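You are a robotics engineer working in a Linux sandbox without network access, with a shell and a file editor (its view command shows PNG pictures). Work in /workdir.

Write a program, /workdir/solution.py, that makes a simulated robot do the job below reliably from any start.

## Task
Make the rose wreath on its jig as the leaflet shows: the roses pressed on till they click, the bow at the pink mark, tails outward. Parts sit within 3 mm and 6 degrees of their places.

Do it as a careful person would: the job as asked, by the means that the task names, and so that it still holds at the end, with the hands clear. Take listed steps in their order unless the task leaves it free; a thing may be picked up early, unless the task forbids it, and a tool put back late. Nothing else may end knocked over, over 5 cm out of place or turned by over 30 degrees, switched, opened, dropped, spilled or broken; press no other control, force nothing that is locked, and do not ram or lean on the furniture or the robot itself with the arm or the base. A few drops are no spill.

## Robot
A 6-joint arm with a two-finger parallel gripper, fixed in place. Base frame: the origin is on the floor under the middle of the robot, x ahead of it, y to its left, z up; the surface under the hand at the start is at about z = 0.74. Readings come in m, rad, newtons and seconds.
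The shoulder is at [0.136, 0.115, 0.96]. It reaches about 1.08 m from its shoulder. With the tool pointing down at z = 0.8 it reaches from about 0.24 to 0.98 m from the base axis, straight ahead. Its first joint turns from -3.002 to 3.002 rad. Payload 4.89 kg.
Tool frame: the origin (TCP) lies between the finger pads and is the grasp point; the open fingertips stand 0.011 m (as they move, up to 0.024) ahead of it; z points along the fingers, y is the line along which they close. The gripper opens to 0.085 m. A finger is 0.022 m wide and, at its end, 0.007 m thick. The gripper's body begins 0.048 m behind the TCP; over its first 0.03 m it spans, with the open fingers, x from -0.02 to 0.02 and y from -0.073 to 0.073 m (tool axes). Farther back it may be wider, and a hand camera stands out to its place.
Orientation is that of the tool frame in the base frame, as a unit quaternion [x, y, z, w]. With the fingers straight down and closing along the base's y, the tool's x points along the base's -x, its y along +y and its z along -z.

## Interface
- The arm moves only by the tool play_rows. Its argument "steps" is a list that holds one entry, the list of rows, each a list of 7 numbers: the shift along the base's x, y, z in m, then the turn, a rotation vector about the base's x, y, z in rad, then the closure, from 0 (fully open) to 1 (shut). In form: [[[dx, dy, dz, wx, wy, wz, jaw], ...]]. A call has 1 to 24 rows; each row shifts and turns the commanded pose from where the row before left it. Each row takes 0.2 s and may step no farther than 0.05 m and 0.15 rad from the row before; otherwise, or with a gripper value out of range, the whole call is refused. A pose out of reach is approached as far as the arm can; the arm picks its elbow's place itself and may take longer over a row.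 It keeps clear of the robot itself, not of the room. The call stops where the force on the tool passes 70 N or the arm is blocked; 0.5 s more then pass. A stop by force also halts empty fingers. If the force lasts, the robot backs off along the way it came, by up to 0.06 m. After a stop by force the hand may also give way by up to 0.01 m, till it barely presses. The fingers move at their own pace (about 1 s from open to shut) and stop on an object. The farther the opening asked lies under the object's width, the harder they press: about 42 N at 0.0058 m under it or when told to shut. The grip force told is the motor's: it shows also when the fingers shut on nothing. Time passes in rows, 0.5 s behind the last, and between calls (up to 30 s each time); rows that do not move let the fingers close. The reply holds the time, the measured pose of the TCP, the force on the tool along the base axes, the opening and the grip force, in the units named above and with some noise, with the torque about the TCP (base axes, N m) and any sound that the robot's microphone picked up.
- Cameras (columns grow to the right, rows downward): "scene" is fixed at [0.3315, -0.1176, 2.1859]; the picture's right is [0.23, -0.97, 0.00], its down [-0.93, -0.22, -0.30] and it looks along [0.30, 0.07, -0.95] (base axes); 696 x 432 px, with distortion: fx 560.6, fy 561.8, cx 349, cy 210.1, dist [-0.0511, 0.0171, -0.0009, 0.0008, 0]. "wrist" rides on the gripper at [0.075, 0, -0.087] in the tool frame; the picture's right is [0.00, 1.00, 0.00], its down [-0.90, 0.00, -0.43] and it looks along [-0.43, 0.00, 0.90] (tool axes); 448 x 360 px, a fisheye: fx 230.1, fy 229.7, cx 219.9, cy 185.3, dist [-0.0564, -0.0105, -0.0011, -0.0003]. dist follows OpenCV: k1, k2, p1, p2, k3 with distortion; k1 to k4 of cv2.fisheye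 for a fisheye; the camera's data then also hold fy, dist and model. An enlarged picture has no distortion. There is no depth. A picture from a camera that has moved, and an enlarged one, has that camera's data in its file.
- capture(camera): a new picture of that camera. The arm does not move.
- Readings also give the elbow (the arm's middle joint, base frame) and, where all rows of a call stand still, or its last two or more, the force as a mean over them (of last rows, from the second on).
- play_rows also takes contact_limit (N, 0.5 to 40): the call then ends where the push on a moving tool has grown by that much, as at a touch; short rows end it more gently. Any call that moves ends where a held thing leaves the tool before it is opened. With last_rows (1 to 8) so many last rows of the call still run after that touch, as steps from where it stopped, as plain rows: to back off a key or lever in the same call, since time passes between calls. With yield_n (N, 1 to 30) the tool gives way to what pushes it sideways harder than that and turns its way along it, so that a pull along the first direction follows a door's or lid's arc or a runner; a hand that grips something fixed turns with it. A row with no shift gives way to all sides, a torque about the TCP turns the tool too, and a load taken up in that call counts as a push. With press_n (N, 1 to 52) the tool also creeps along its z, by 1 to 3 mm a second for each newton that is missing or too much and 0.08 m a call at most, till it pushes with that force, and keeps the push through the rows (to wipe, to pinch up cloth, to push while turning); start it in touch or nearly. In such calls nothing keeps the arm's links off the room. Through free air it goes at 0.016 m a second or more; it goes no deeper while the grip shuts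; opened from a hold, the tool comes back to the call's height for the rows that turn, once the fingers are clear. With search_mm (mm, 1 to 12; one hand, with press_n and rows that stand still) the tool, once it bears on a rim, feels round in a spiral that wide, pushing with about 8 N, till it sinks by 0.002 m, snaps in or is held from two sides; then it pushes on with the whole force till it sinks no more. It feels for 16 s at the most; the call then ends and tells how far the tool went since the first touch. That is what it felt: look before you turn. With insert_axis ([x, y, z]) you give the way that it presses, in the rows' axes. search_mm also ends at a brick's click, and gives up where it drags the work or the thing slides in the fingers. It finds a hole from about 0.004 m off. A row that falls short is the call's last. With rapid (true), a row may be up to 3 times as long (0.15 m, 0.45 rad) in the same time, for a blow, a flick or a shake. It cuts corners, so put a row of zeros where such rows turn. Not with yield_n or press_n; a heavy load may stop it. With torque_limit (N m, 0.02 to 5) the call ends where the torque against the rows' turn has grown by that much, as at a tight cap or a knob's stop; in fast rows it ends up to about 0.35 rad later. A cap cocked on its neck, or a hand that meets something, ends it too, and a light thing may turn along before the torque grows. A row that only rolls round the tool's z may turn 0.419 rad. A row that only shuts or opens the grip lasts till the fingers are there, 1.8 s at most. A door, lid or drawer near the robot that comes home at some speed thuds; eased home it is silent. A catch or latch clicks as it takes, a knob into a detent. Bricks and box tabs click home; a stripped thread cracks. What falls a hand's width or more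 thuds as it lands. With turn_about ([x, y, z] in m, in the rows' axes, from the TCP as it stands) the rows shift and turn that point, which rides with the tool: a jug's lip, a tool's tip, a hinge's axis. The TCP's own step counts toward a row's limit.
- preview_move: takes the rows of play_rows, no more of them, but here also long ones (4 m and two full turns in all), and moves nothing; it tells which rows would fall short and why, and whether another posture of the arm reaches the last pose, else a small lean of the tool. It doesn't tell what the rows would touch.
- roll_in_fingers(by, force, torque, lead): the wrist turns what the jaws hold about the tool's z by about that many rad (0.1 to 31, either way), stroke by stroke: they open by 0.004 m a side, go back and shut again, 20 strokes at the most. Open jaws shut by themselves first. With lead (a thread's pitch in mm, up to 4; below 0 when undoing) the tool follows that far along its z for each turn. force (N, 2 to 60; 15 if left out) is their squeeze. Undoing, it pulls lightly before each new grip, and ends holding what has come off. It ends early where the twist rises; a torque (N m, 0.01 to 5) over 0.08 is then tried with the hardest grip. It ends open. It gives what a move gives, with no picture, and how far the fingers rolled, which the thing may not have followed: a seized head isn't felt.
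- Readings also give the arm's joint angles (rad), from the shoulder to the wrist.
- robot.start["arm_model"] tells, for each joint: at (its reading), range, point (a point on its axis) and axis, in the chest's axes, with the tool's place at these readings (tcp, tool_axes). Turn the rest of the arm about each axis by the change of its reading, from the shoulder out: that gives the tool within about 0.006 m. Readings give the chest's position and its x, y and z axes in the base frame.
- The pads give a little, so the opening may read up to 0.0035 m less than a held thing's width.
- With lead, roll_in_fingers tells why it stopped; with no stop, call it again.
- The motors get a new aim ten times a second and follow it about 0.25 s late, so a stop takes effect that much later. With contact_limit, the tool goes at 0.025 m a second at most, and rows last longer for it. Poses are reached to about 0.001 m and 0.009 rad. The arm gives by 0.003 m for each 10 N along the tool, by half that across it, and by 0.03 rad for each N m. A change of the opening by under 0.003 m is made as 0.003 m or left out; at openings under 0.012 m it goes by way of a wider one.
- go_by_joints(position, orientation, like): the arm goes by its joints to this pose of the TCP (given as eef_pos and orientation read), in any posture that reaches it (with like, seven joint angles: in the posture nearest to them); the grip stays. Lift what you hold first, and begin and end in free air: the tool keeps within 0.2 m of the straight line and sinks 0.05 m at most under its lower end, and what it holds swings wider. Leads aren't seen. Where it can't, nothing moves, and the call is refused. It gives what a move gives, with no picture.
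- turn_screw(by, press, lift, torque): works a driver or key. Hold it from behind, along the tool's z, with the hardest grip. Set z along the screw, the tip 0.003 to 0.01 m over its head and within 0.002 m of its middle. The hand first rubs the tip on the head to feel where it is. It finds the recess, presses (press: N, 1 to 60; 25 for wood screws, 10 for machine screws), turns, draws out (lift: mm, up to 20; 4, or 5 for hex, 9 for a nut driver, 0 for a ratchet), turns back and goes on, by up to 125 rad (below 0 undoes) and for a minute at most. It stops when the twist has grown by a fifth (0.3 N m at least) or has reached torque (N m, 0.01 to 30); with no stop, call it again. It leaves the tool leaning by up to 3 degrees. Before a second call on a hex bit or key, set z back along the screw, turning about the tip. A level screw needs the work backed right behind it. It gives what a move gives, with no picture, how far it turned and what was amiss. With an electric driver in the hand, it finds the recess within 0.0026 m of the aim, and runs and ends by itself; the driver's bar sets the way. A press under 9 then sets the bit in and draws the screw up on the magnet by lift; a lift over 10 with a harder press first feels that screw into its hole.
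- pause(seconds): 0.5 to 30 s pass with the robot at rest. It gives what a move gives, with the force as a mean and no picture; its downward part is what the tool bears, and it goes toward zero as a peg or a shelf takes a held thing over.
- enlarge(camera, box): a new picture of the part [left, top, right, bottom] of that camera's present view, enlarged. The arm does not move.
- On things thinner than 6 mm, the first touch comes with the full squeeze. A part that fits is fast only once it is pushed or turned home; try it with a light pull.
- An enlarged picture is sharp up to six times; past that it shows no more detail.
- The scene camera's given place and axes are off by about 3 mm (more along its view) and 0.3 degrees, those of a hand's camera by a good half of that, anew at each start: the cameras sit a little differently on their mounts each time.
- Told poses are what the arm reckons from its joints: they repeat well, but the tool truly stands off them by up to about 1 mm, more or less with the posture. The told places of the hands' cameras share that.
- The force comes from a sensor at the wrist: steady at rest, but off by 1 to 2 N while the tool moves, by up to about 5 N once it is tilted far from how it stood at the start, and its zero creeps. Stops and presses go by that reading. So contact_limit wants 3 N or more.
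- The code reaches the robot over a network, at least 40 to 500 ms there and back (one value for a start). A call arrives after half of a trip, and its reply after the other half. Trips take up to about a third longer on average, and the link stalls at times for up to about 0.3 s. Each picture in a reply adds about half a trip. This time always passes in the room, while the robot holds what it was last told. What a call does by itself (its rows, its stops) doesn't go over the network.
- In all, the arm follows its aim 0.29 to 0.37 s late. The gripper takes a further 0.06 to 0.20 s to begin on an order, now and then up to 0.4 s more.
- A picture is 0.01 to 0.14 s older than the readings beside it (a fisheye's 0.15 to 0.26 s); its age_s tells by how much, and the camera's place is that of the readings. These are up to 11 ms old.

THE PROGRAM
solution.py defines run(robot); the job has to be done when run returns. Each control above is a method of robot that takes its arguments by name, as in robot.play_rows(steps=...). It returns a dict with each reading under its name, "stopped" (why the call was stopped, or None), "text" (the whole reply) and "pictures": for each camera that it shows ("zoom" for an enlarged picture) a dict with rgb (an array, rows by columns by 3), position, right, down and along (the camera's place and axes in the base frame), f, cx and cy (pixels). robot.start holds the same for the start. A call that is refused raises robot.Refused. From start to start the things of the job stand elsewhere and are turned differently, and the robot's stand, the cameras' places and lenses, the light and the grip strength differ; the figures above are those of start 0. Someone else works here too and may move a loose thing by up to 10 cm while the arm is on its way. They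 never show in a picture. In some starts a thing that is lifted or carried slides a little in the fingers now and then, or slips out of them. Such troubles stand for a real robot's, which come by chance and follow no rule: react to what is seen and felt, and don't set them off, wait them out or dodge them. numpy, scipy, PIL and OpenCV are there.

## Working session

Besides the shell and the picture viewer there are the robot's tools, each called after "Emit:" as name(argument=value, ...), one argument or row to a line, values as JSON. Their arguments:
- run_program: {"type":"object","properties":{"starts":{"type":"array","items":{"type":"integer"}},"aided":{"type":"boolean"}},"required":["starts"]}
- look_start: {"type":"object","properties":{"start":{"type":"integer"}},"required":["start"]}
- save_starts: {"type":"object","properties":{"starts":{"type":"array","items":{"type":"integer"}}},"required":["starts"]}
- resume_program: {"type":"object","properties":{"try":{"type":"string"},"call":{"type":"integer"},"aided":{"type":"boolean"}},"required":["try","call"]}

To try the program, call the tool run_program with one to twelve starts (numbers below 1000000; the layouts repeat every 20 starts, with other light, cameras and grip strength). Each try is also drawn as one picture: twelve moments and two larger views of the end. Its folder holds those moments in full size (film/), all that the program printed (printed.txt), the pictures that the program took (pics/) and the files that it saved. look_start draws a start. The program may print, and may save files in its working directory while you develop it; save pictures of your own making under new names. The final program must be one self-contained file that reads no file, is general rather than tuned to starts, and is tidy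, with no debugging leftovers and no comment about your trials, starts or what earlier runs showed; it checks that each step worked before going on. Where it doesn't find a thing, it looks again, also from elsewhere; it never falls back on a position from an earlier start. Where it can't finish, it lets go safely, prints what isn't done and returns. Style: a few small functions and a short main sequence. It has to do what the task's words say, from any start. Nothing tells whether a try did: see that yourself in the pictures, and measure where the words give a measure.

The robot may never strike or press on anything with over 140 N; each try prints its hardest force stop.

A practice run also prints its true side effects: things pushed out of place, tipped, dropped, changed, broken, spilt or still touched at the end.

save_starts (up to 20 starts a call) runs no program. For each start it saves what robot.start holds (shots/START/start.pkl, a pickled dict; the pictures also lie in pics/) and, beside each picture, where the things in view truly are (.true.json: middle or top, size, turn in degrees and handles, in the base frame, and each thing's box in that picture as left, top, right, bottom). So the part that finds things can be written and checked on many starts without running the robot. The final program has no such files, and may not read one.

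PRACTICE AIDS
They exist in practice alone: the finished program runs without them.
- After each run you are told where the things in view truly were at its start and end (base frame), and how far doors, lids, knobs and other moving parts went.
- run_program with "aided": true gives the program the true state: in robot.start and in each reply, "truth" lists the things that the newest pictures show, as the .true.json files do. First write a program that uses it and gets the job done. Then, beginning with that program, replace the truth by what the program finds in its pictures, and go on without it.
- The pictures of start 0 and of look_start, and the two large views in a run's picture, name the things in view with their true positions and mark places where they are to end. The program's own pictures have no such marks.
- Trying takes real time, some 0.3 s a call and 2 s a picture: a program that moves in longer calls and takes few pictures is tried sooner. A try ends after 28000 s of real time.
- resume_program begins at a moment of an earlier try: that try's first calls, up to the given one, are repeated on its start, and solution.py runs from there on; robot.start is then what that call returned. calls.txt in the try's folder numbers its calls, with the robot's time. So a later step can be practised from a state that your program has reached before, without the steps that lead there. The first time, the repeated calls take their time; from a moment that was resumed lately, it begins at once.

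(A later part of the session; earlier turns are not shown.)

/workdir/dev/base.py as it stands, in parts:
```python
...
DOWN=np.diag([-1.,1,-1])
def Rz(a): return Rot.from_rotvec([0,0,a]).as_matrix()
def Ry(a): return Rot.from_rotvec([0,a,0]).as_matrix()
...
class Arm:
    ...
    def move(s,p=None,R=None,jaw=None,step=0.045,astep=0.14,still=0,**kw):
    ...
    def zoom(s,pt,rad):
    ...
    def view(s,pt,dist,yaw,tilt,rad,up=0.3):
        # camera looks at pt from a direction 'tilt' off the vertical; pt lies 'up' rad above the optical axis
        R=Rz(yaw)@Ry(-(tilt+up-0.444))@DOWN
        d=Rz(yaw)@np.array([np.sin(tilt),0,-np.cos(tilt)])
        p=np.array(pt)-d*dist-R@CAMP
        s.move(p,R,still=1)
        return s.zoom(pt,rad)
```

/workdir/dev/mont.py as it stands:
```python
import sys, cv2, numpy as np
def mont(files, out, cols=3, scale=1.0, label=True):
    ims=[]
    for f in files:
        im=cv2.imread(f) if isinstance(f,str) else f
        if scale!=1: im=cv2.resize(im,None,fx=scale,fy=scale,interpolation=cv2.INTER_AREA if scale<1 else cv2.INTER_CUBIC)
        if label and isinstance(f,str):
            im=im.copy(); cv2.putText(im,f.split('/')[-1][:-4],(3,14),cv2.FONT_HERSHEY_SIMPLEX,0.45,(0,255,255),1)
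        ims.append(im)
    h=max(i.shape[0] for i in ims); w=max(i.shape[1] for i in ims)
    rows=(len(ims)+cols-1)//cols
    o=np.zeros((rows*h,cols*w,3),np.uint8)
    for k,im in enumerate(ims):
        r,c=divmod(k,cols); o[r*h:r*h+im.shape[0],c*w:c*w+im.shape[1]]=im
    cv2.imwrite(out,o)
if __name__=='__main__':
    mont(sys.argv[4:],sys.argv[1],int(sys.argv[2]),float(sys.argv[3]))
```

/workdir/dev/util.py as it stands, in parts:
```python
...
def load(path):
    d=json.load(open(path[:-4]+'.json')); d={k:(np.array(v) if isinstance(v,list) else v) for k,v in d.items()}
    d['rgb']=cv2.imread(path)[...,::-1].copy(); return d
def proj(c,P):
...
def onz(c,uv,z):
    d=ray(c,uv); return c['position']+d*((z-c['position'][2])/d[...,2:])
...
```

View /tmp/m.png

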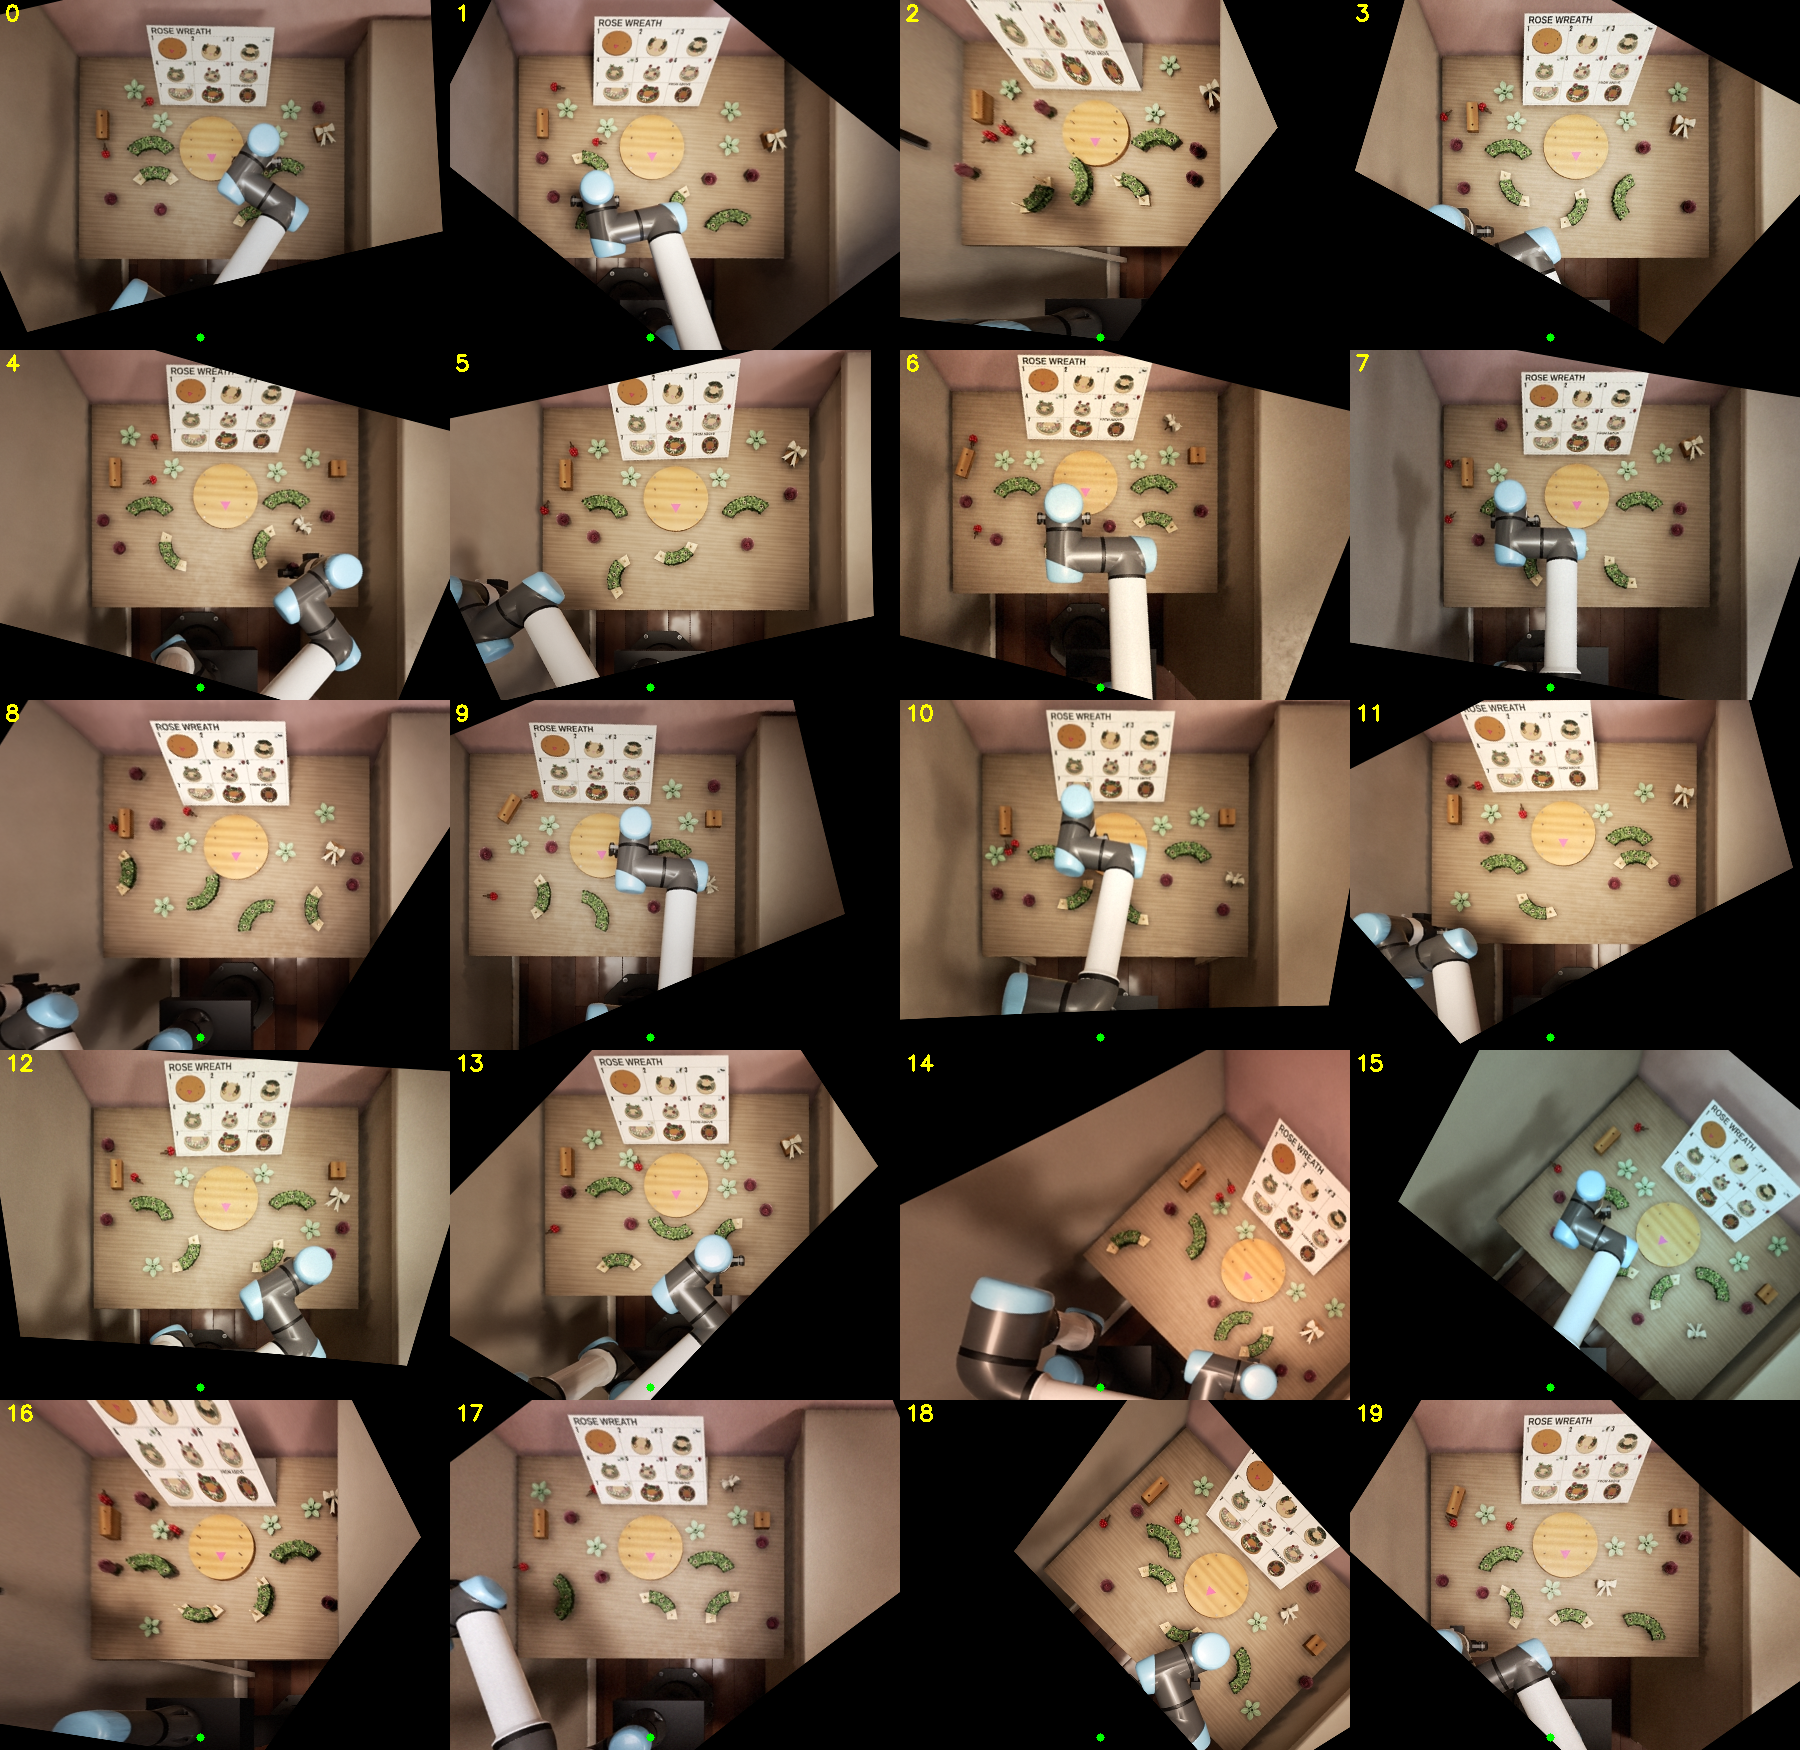

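```bash
cd /workdir; cat > dev/e2.py <<'EOF'
def run(robot):
    a=Arm(robot); T=robot.start['truth']; D={}
    def get(n,i=0): return np.array([t for t in T if t['name']==n][i]['centre'])
    def keep(k,pic): D.setdefault(k,[]).append(dict(pic,tp=np.array(a.last['eef_pos']),tq=np.array(a.last['orientation']),q=a.last['joint angles'],cp=a.p.copy(),cR=a.R.copy()))
    def scene(pt,h):
        c=robot.start['pictures']['scene']; q=np.array([c['right'],c['down'],c['along']])@(np.array(pt)-c['position'])
        u=c['f']*q[0]/q[2]+c['cx']; v=c['f']*q[1]/q[2]+c['cy']; w=c['f']*h/q[2]
        return robot.enlarge(camera='scene',box=[int(max(0,u-w*1.6)),int(max(0,v-w)),int(min(696,u+w*1.6)),int(min(432,v+w))])['pictures']['zoom']
    J=np.array([0.81,0.02,0.752]); M=J+[-0.037,0,0]
    for z in (0.83,0.93):
      for yaw in (0,-0.8,-1.57,-2.4,0,0.8,1.57,2.4):
        a.move([M[0],M[1],z],Rz(yaw)@DOWN,still=1); keep('mark',a.zoom(M,0.035))
        if z<0.9 and yaw in (-0.8,0.8,-2.4,2.4): keep('grip',scene(a.p+[0,0,0.1],0.17))
      a.move(R=DOWN)
    for yaw,tilt in ((0,0.7),(1,0.7),(-1,0.7),(0,-0.3)):
        keep('mark',a.view(M,0.22,yaw,tilt,0.035,up=0.3))
        for s in (1,-1): keep('pins',a.zoom(J+[0,0.088*s,0],0.05))
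    a.move([0.6,0,0.95],DOWN,still=1)
    for j in (0,0.5,1):
        a.move(jaw=j,still=6); keep('fing',robot.enlarge(camera='wrist',box=[90,190,350,359])['pictures']['zoom']); print(a.last['opening'])
        keep('grip',scene(a.p+[0,0,0.04],0.08))
    a.move(jaw=0,still=4)
    for n,i,rad in [('dowelled boxwood arc',0,0.1),('plain boxwood arc',0,0.1),('rose head',2,0.04),('berry pick',0,0.045)]:
        c=get(n,i)
        a.move([*a.p[:2],0.98],Rz(0)@DOWN); a.move([*c[:2],0.98])
        for yaw,tilt in ((0,0),(0.8,0.7),(-0.8,0.7),(0,1.1)):
            keep(n,a.view(c,0.26 if rad>0.09 else 0.22,yaw,tilt,rad,up=0.1 if tilt>1 else 0.3))
            if rad>0.09:
              for t in T:
                if t['name']==n and np.allclose(t['centre'],c):
                  for dy in (-0.055,0,0.055): keep(n,a.zoom(c+Rz(np.radians(t['yaw']))@[0,dy,0],0.04))
    c=get('bow pick')
    a.move([*a.p[:2],0.98],Rz(0)@DOWN); a.move([0.75,-0.3,0.98])
    for yaw,tilt in ((-0.5,0.2),(-0.5,0.7),(-1.2,0.7),(-1.2,1.1),(0,0.9)):
        keep('bow',a.view(c,0.24,yaw,tilt,0.055,up=0.2))
    for p,yaw in (([0.6,0,1.15],-1.4),([0.45,0.1,1.3],-1.0),([0.6,0,1.15],1.4),([0.45,-0.1,1.3],1.0),([0.55,-0.2,1.2],0)):
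        a.move(p,Rz(yaw)@Ry(-0.7)@DOWN,still=1); keep('room',robot.capture(camera='wrist')['pictures']['wrist'])
    pickle.dump(D,open('D.pkl','wb'))
EOF
cat dev/base.py dev/e2.py > solution.py; cat shots/2/pics/000_scene.true.json | python3 -c "
import json,sys
for t in json.load(sys.stdin)['things']: print(t['name'],t['centre'],t['yaw'])"
```

```text
dowelled boxwood arc [0.557, 0.222, 0.763] -129.0
plain boxwood arc [0.614, 0.052, 0.751] -88.0
dowelled boxwood arc [0.592, -0.147, 0.763] -38.0
plain boxwood arc [0.78, -0.24, 0.751] 5.0
leaf collar [0.987, 0.336, 0.746] -29.0
leaf collar [0.766, 0.284, 0.746] 10.0
leaf collar [0.896, -0.226, 0.746] -14.0
leaf collar [1.085, -0.279, 0.746] 112.0
berry pick [0.78, 0.407, 0.756] 37.0
berry pick [0.824, 0.339, 0.756] -78.0
bow pick [0.93, -0.465, 0.773] -64.0
rose head [0.647, 0.476, 0.761] -26.0
rose head [0.889, 0.185, 0.761] 108.0
rose head [0.735, -0.4, 0.761] -74.0
rose head [0.625, -0.387, 0.761] -49.0
```

Emit:
run_program(
  starts=[2],
  aided=true,
)

```text
start 2: the program ran to its end; ended at 175 s after 151 calls; force stops 0; side effects: none; picture: runs/004_start2/film.png
truly, at the start (base frame, m): dowelled boxwood arc middle [0.557, 0.222, 0.763], turned -129.0 degrees; plain boxwood arc middle [0.614, 0.052, 0.751], turned -88.0 degrees; dowelled boxwood arc middle [0.592, -0.147, 0.763], turned -38.0 degrees; plain boxwood arc middle [0.78, -0.24, 0.751], turned 5.0 degrees; leaf collar middle [0.987, 0.336, 0.746], turned -29.0 degrees; leaf collar middle [0.766, 0.284, 0.746], turned 10.0 degrees; leaf collar middle [0.896, -0.226, 0.746], turned -14.0 degrees; leaf collar middle [1.085, -0.279, 0.746], turned 112.0 degrees; berry pick middle [0.78, 0.407, 0.756], turned 37.0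 degrees; berry pick middle [0.824, 0.339, 0.756], turned -78.0 degrees; bow pick middle [0.93, -0.465, 0.773], turned -64.0 degrees; rose head middle [0.647, 0.476, 0.761], turned -26.0 degrees; rose head middle [0.889, 0.185, 0.761], turned 108.0 degrees; rose head middle [0.735, -0.4, 0.761], turned -74.0 degrees; rose head middle [0.625, -0.387, 0.761], turned -49.0 degrees
truly, at the end (base frame, m): dowelled boxwood arc middle [0.557, 0.222, 0.763], turned -129.0 degrees; plain boxwood arc middle [0.614, 0.052, 0.751], turned -88.0 degrees; dowelled boxwood arc middle [0.592, -0.147, 0.763], turned -38.0 degrees; plain boxwood arc middle [0.78, -0.24, 0.751], turned 5.0 degrees; leaf collar middle [0.987, 0.336, 0.746], turned -29.0 degrees; leaf collar middle [0.766, 0.284, 0.746], turned 10.0 degrees; leaf collar middle [0.896, -0.226, 0.746], turned -14.0 degrees; leaf collar middle [1.085, -0.279, 0.746], turned 112.0 degrees; berry pick middle [0.78, 0.407, 0.756], turned 37.0 degrees; berry pick middle [0.824, 0.339, 0.756], turned -78.0 degrees; bow pick middle [0.93, -0.465, 0.773], turned -64.0 degrees; rose head middle [0.647, 0.476, 0.761], turned -26.0 degrees; rose head middle [0.889, 0.185, 0.761], turned 108.0 degrees; rose head middle [0.735, -0.4, 0.761], turned -74.0 degrees; rose head middle [0.625, -0.387, 0.761], turned -49.0 degrees
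0.0852
0.0432
0.0
stopped: stopped in row 13: the arm was blocked; the commanded pose is now the measured one
```

```bash
cd /workdir; cat > /tmp/a.py <<'EOF'
import sys; sys.path.insert(0,'/workdir/dev')
from util import *
D=pickle.load(open('runs/004_start2/D.pkl','rb'))
print({k:len(v) for k,v in D.items()})
B=lambda k:[c['rgb'][...,::-1] for c in D[k]]
mont(B('grip'),'/tmp/m1.png',3,0.8)
mont(B('fing')+B('room'),'/tmp/m2.png',4)
mont(B('rose head')+B('berry pick')+B('bow')[:4],'/tmp/m3.png',4)
for c in D['mark']: print(np.round((c['tp']-c['cp'])*1000,1), c['q'])
EOF
python3 /tmp/a.py; tail -30 runs/004_start2/calls.txt | tr '\n' ';'
```

```text
{'mark': 20, 'grip': 7, 'pins': 8, 'fing': 3, 'dowelled boxwood arc': 16, 'plain boxwood arc': 16, 'rose head': 4, 'berry pick': 4, 'bow': 5, 'room': 5}
[-0.8 -0.4  0.1] [-0.162, 0.695, 0.0, 1.456, 2.15, 1.571, -0.162]
[-0.8 -0.1  0.3] [-0.161, 0.693, 0.0, 1.456, 2.15, 1.573, 0.637]
[-0.7 -0.1  0.4] [-0.161, 0.695, 0.0, 1.456, 2.149, 1.573, 1.41]
[-0.7 -0.2  0.4] [-0.162, 0.695, 0.0, 1.454, 2.149, 1.571, 2.236]
[-0.7 -0.1  0.4] [-0.162, 0.693, 0.0, 1.457, 2.152, 1.571, -0.161]
[-0.6 -0.1  0.4] [-0.162, 0.693, 0.0, 1.456, 2.152, 1.569, -0.963]
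[-0.5 -0.1  0.5] [-0.162, 0.695, 0.0, 1.454, 2.149, 1.569, -1.73]
[-0.4 -0.1  0.6] [-0.161, 0.695, 0.0, 1.452, 2.145, 1.571, -2.564]
[-0.7 -0.4  0.7] [-0.161, 0.583, 0.0, 1.36, 1.946, 1.571, -0.161]
[-0.6 -0.4  0.6] [-0.161, 0.583, 0.0, 1.358, 1.944, 1.574, 0.641]
[-0.5 -0.5  0.4] [-0.161, 0.585, 0.0, 1.356, 1.941, 1.574, 1.408]
[-0.3 -0.5  0.6] [-0.161, 0.586, 0.0, 1.353, 1.937, 1.573, 2.238]
[-0.6 -0.4  0.2] [-0.162, 0.583, 0.0, 1.361, 1.948, 1.571, -0.161]
[-0.5 -0.4  0.2] [-0.162, 0.583, 0.0, 1.36, 1.946, 1.567, -0.962]
[-0.4 -0.4  0.4] [-0.162, 0.585, 0.0, 1.356, 1.941, 1.567, -1.731]
[-0.2 -0.4  0.5] [-0.162, 0.586, 0.0, 1.353, 1.936, 1.569, -2.564]
[-0.2 -0.3  0.3] [-0.209, 0.478, 0.0, 1.955, 2.983, 1.461, -0.176]
[-0.7 -0.7  0.5] [-0.394, 0.534, 0.0, 1.712, 2.356, 1.023, -1.363]
[-1.2 -0.4  0.1] [0.033, 0.588, 0.0, 1.682, 2.574, 2.046, 0.96]
[-3.6  0.   1.3] [-0.126, 1.367, 0.0, 0.031, 0.981, 1.623, -0.091]
122 134.2 s play_rows;123 134.3 s enlarge;124 136.9 s play_rows;125 137.0 s enlarge;126 140.1 s play_rows;127 140.2 s enlarge;128 142.2 s play_rows;129 142.3 s enlarge;130 144.3 s play_rows;131 148.2 s play_rows;132 149.9 s play_rows;133 150.0 s enlarge;134 152.0 s play_rows;135 152.1 s enlarge;136 154.1 s play_rows;137 154.2 s enlarge;138 155.7 s play_rows;139 155.8 s enlarge;140 158.6 s play_rows;141 158.7 s enlarge;142 162.5 s play_rows;143 162.6 s capture;144 164.8 s play_rows;145 164.8 s capture;146 169.4 s play_rows;147 169.5 s capture;148 171.7 s play_rows;149 171.8 s capture;150 174.4 s play_rows;151 174.5 s capture;
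```

View /tmp/m1.png

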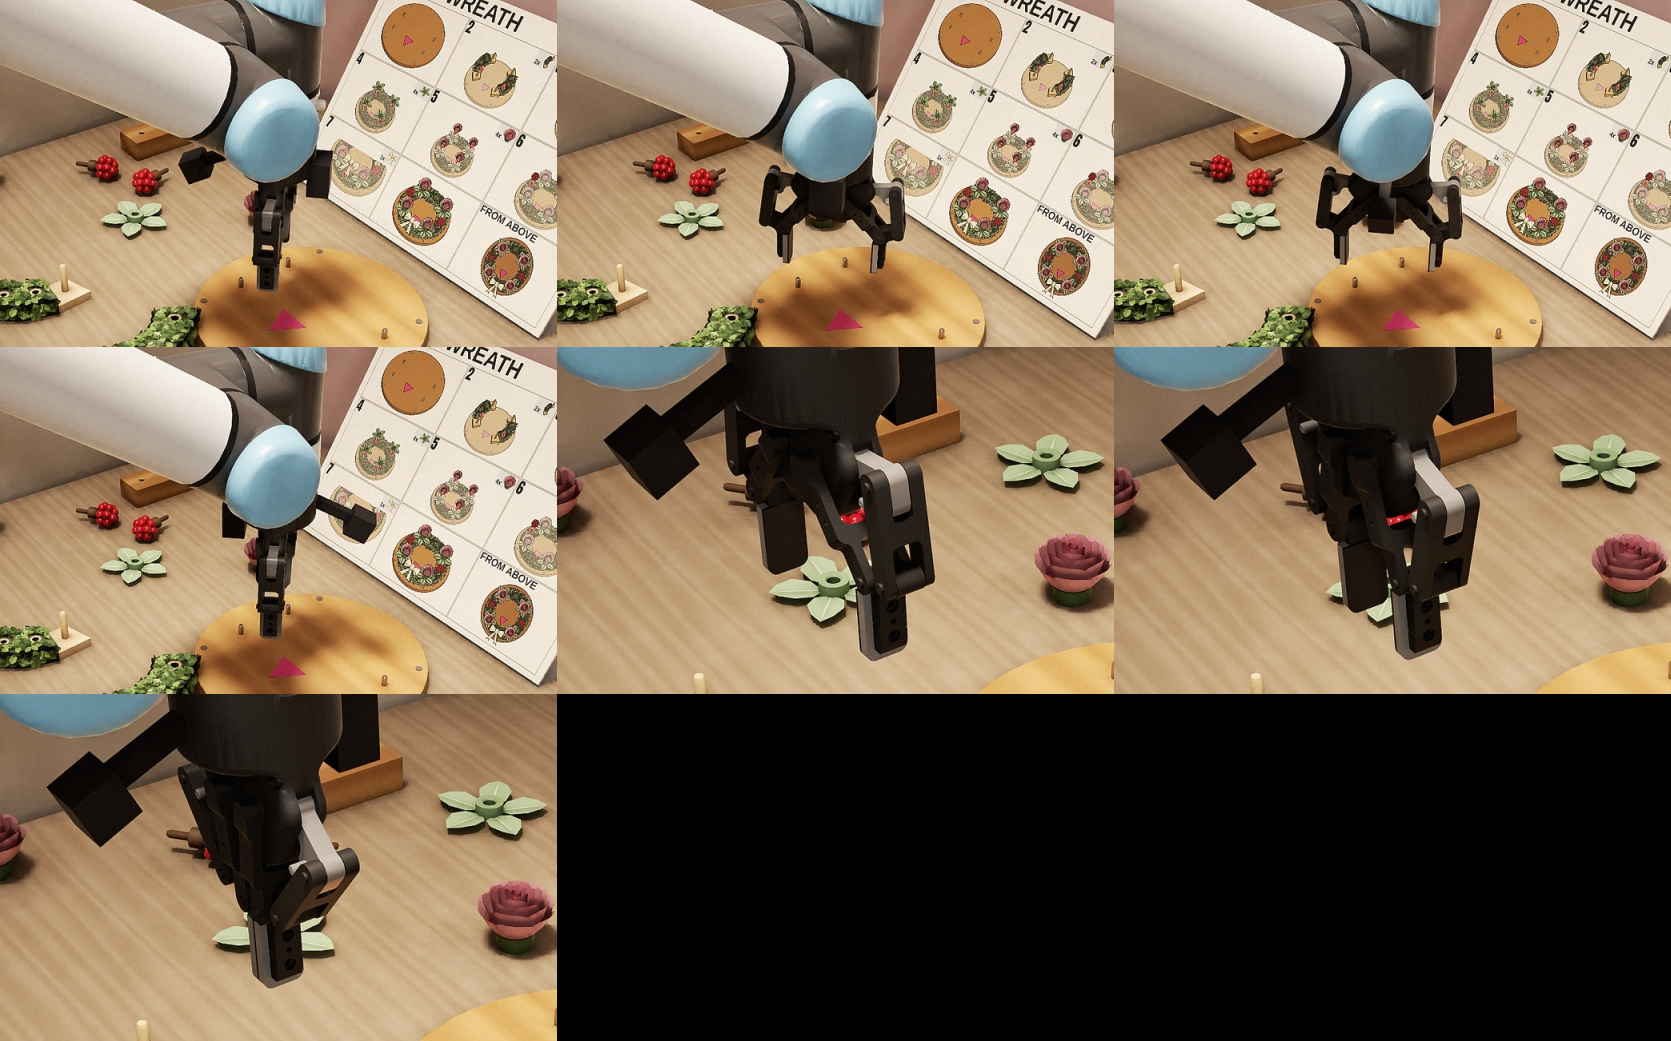

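View /tmp/m2.png

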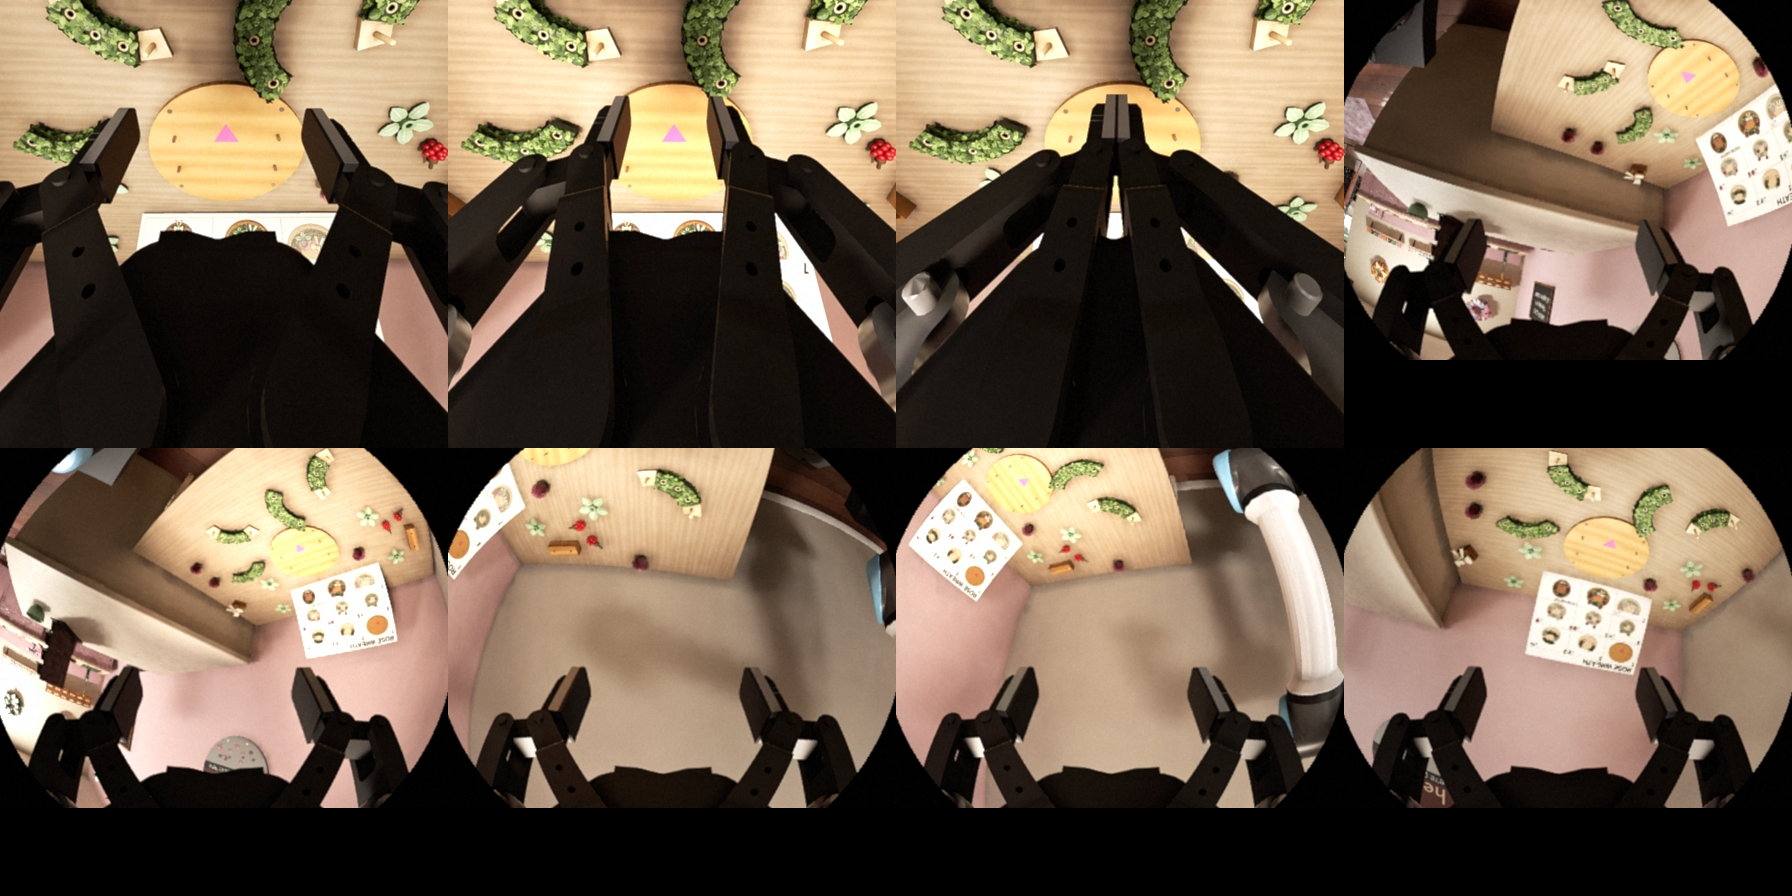

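View /tmp/m3.png

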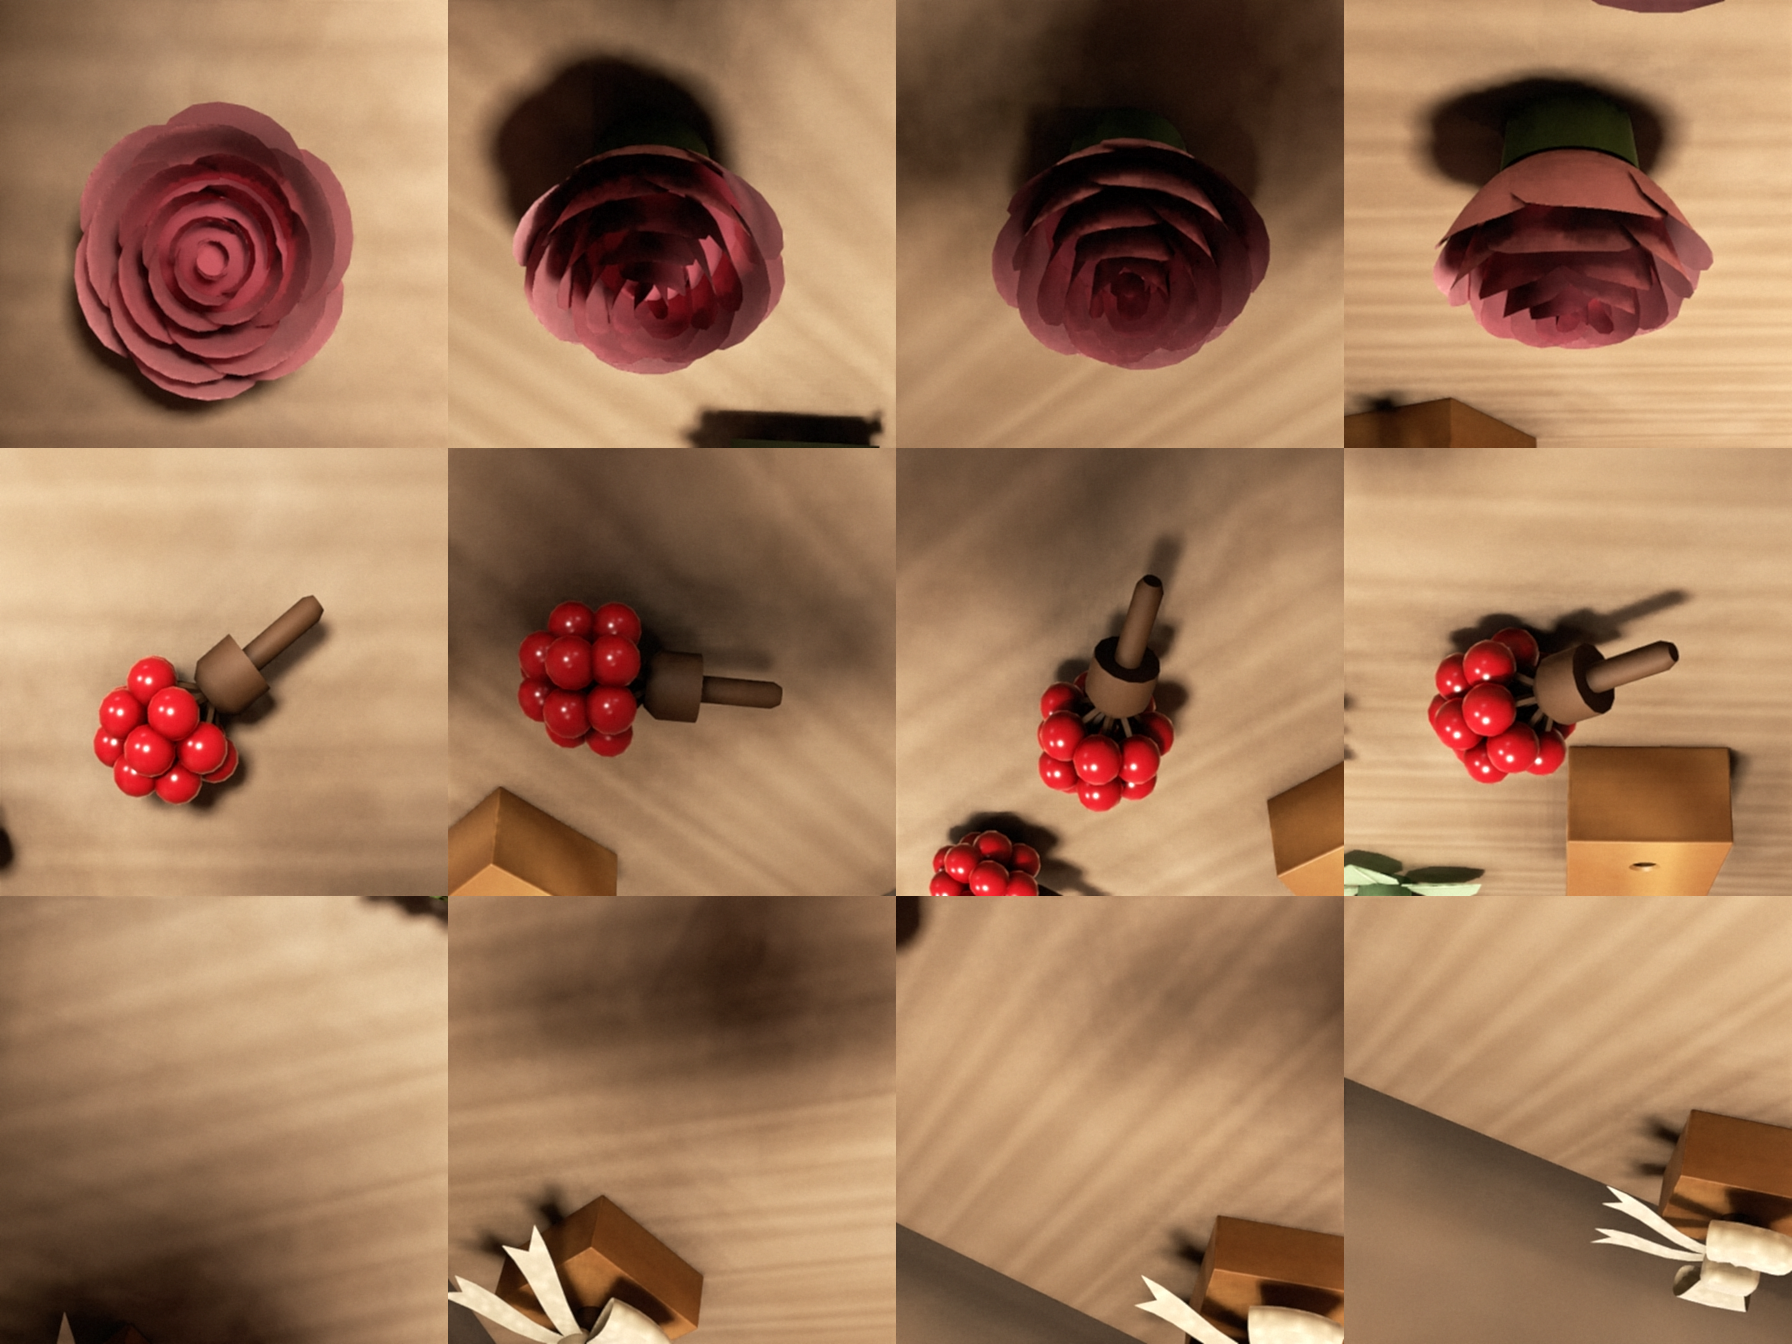

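```bash
cd /workdir; cat > /tmp/a.py <<'EOF'
import sys; sys.path.insert(0,'/workdir/dev')
from util import *
from scipy.spatial.transform import Rotation as Rot
from scipy.optimize import least_squares
from scipy import ndimage as ni
D=pickle.load(open('runs/004_start2/D.pkl','rb'))
def corners(c):
    I=c['rgb'].astype(np.float32)+4
    s=cv2.GaussianBlur(np.log(I[...,2]/I[...,1]),(0,0),1.0)
    m=(s>-0.1)&(I[...,0]>1.3*I[...,1])&(I[...,0]>50)
    n,l,st,ce=cv2.connectedComponentsWithStats(m.astype(np.uint8))
    k=1+np.argmax(st[1:,4]); cn=max(cv2.findContours((l==k).astype(np.uint8),0,1)[0],key=len)
    t=cv2.minEnclosingTriangle(cn.astype(np.float32))[1].reshape(3,2)
    lines=[]
    G=cv2.GaussianBlur(I,(0,0),0.7)
    for i in range(3):
        a,b=t[i],t[(i+1)%3]; d=(b-a)/np.linalg.norm(b-a); nn=np.array([-d[1],d[0]])
        P=[]
        for u in np.linspace(.15,.85,30):
            ts=np.linspace(-6,6,49); pts=a+(b-a)*u+ts[:,None]*nn
            pr=ni.map_coordinates(G[...,1],pts[:,::-1].T,order=1)
            g=np.abs(np.gradient(pr)); g=np.maximum(g-0.4*g.max(),0); P.append(a+(b-a)*u+nn*(g@ts/g.sum()))
        vx,vy,x,y=cv2.fitLine(np.float32(P),cv2.DIST_HUBER,0,.01,.01).ravel(); lines.append(np.cross([x,y,1],[x+vx,y+vy,1]))
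    C=np.array([np.cross(lines[i],lines[(i+1)%3]) for i in range(3)]); C=C[:,:2]/C[:,2:]
    W=onz(c,C,0.752); i0=np.argmin(W[:,0]); o=[i for i in np.argsort(W[:,1]) if i!=i0]
    return C[[i0]+o]
V=D['mark']; U=[corners(c) for c in V]
def fix(c,x):
    R=Rot.from_quat(c['tq']).as_matrix(); dR=Rot.from_rotvec(R@x[3:6]).as_matrix()
    return dict(c,position=c['position']+R@x[:3],**{k:dR@c[k] for k in ('right','down','along')})
def res(x,idx): 
    return np.concatenate([((proj(fix(V[i],x),x[6:].reshape(3,3))-U[i])/V[i]['f']*np.linalg.norm(V[i]['position']-x[6:9])*1000).ravel() for i in idx]+[x[:3]*20,x[3:6]*10])
x0=np.r_[np.zeros(6),onz(V[0],U[0],0.752).ravel()]
for idx in (range(20),range(19),range(8),range(16),[0,2,6,8,16],[0,2,6,16,17,18]):
    s=least_squares(res,x0,args=(idx,),x_scale=1e-3)
    print(np.round(s.x[:3]*1000,2),np.round(np.degrees(s.x[3:6]),3),np.round(s.x[6:],4),np.std(s.fun))
s=least_squares(res,x0,args=(range(19),),x_scale=1e-3); print(np.round(s.fun[:-6].reshape(-1,6),2)); X=s.x
for c in V[:4]+V[16:]:
    R=Rot.from_quat(c['tq']).as_matrix(); print(np.round(R.T@(c['position']-c['tp'])*1000,2),np.round(R.T@c['along'],4),np.round(R.T@c['right'],4), np.round(np.degrees(Rot.from_matrix(R@c['cR'].T).as_rotvec()),2))
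F={k:[fix(c,X) if k!='grip' else c for c in v] for k,v in D.items()}
pickle.dump(F,open('dev/F2.pkl','wb'))
EOF
python3 /tmp/a.py
```

```text
/tmp/a.py:22: RuntimeWarning: invalid value encountered in scalar divide
  g=np.abs(np.gradient(pr)); g=np.maximum(g-0.4*g.max(),0); P.append(a+(b-a)*u+nn*(g@ts/g.sum()))
/tmp/a.py:24: RuntimeWarning: invalid value encountered in divide
  C=np.array([np.cross(lines[i],lines[(i+1)%3]) for i in range(3)]); C=C[:,:2]/C[:,2:]
Traceback (most recent call last):
  File "/tmp/a.py", line 35, in <module>
    s=least_squares(res,x0,args=(idx,),x_scale=1e-3)
ValueError: Residuals are not finite in the initial point.
```

```bash
cd /workdir; cat > /tmp/b.py <<'EOF'
import sys; sys.path.insert(0,'/workdir/dev')
from util import *
D=pickle.load(open('runs/004_start2/D.pkl','rb'))
mont([c['rgb'][...,::-1] for c in D['mark']],'/tmp/m.png',7,0.4)
EOF
python3 /tmp/b.py
```

```text
(no output)
```

View /tmp/m.png

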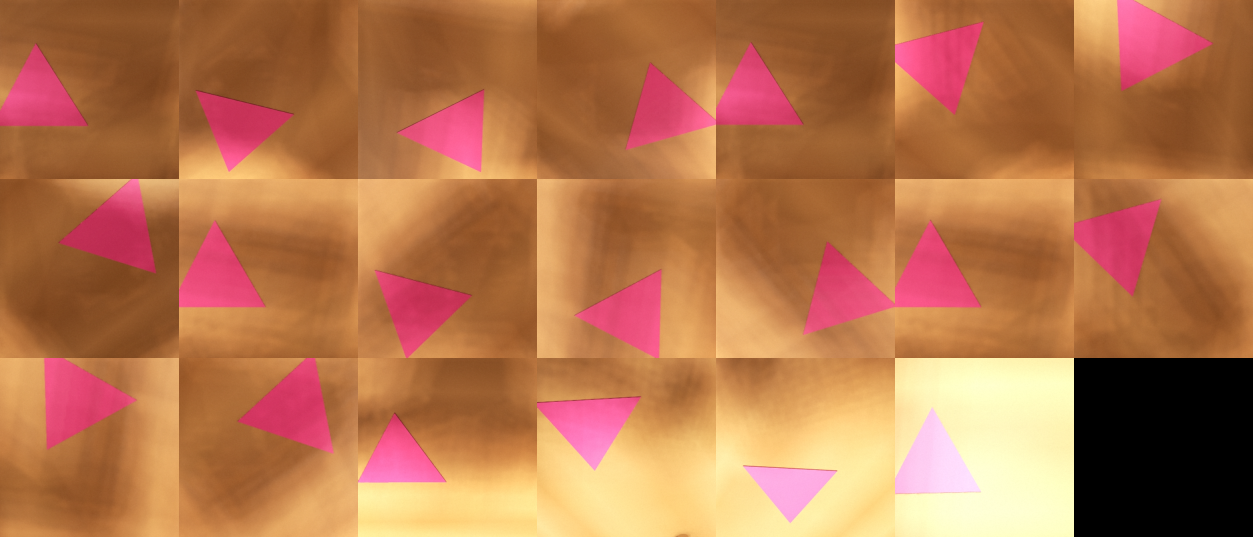

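```bash
cd /workdir; python3 - <<'EOF'
s=open('/tmp/a.py').read()
s=s.replace("            pr=ni.map","            if pts.min()<2 or pts.max()>445: continue\n            pr=ni.map")
s=s.replace("V=D['mark'];","V=D['mark'][:19];").replace("range(20),","")
s=s.replace("G[...,1],pts","G[...,2]/(G[...,1]+G[...,2]),pts")
open('/tmp/a.py','w').write(s)
EOF
python3 /tmp/a.py
```

```text
[0.7  0.84 1.02] [-0.048 -0.201 -0.407] [ 0.7526  0.0011  0.7514  0.7891 -0.0187  0.7514  0.7888  0.0215  0.7514] 0.14808670463481952
[-2.86  1.69  1.74] [ 0.039 -0.176  0.092] [ 0.7533  0.0023  0.7583  0.788  -0.017   0.7582  0.7881  0.0215  0.7582] 0.07189722450999725
[ 0.69  1.36 -6.38] [-0.044 -0.212 -0.028] [ 0.7525  0.0013  0.7589  0.7888 -0.0188  0.7589  0.7888  0.0214  0.7588] 0.11025645859783288
[-0.3   0.25  1.32] [-0.214 -0.043 -0.495] [ 0.7528  0.0014  0.752   0.789  -0.0183  0.7522  0.7887  0.0217  0.752 ] 0.050615250677050805
[ 0.68  0.11 -1.16] [-0.213  0.737 -0.609] [ 7.520e-01  5.000e-04  7.465e-01  7.899e-01 -1.990e-02  7.460e-01
  7.894e-01  2.160e-02  7.461e-01] 0.13860703881358685
[[-0.24 -0.02 -0.18 -0.12 -0.27 -0.11]
 [ 0.14  0.05  0.08  0.05  0.09  0.05]
 [ 0.02  0.09 -0.02  0.11  0.05  0.16]
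 [-0.05 -0.04 -0.08  0.02  0.01  0.05]
 [-0.04  0.11  0.01  0.09 -0.02  0.07]
 [-0.05 -0.08 -0.06 -0.07 -0.03 -0.09]
 [ 0.08 -0.11  0.05 -0.1   0.07 -0.11]
 [ 0.12 -0.1   0.11 -0.05  0.16 -0.02]
 [ 0.09 -0.18  0.   -0.06  0.12 -0.06]
 [-0.08 -0.08 -0.07  0.01  0.   -0.  ]
 [-0.2  -0.03 -0.18  0.02 -0.11 -0.05]
 [ 0.17 -0.02  0.24 -0.08  0.13 -0.12]
 [-0.1  -0.11 -0.1   0.04  0.03  0.02]
 [-0.12  0.34 -0.15  0.37 -0.12  0.34]
 [ 0.21  0.02  0.16  0.04  0.16  0.07]
 [ 0.01 -0.04 -0.02 -0.12 -0.08 -0.01]
 [-0.21 -0.06 -0.09 -0.27 -0.17 -0.05]
 [ 0.    0.51  0.13  0.49  0.06  0.32]
 [ 0.2  -0.4   0.07 -0.44 -0.01 -0.33]]
[ 74.6   1.4 -86.3] [-0.4302  0.      0.9027] [1.6e-03 1.0e+00 7.0e-04] [0. 0. 0.]
[ 75.45   1.41 -86.14] [-0.4301 -0.002   0.9028] [-1.0e-04  1.0e+00  2.2e-03] [-0.04 -0.11  0.19]
[ 76.16   0.58 -86.32] [-4.288e-01  2.000e-04  9.034e-01] [0.003  1.     0.0011] [-0.16 -0.   -0.21]
[ 76.56  -0.52 -86.34] [-0.4317  0.0018  0.902 ] [ 2.6e-03  1.0e+00 -8.0e-04] [0.11 0.04 0.07]
[ 75.26   1.51 -86.52] [-4.291e-01  9.000e-04  9.032e-01] [ 7.e-04  1.e+00 -8.e-04] [ 0.03 -0.19 -0.11]
[ 74.74   0.53 -85.59] [-0.4304  0.0012  0.9027] [-3.0e-04  1.0e+00 -1.5e-03] [ 0.01 -0.14 -0.04]
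[ 76.1    0.93 -86.96] [-0.4302  0.0012  0.9027] [ 1.3000e-03  1.0001e+00 -7.0000e-04] [-0.19  0.21 -0.07]
```

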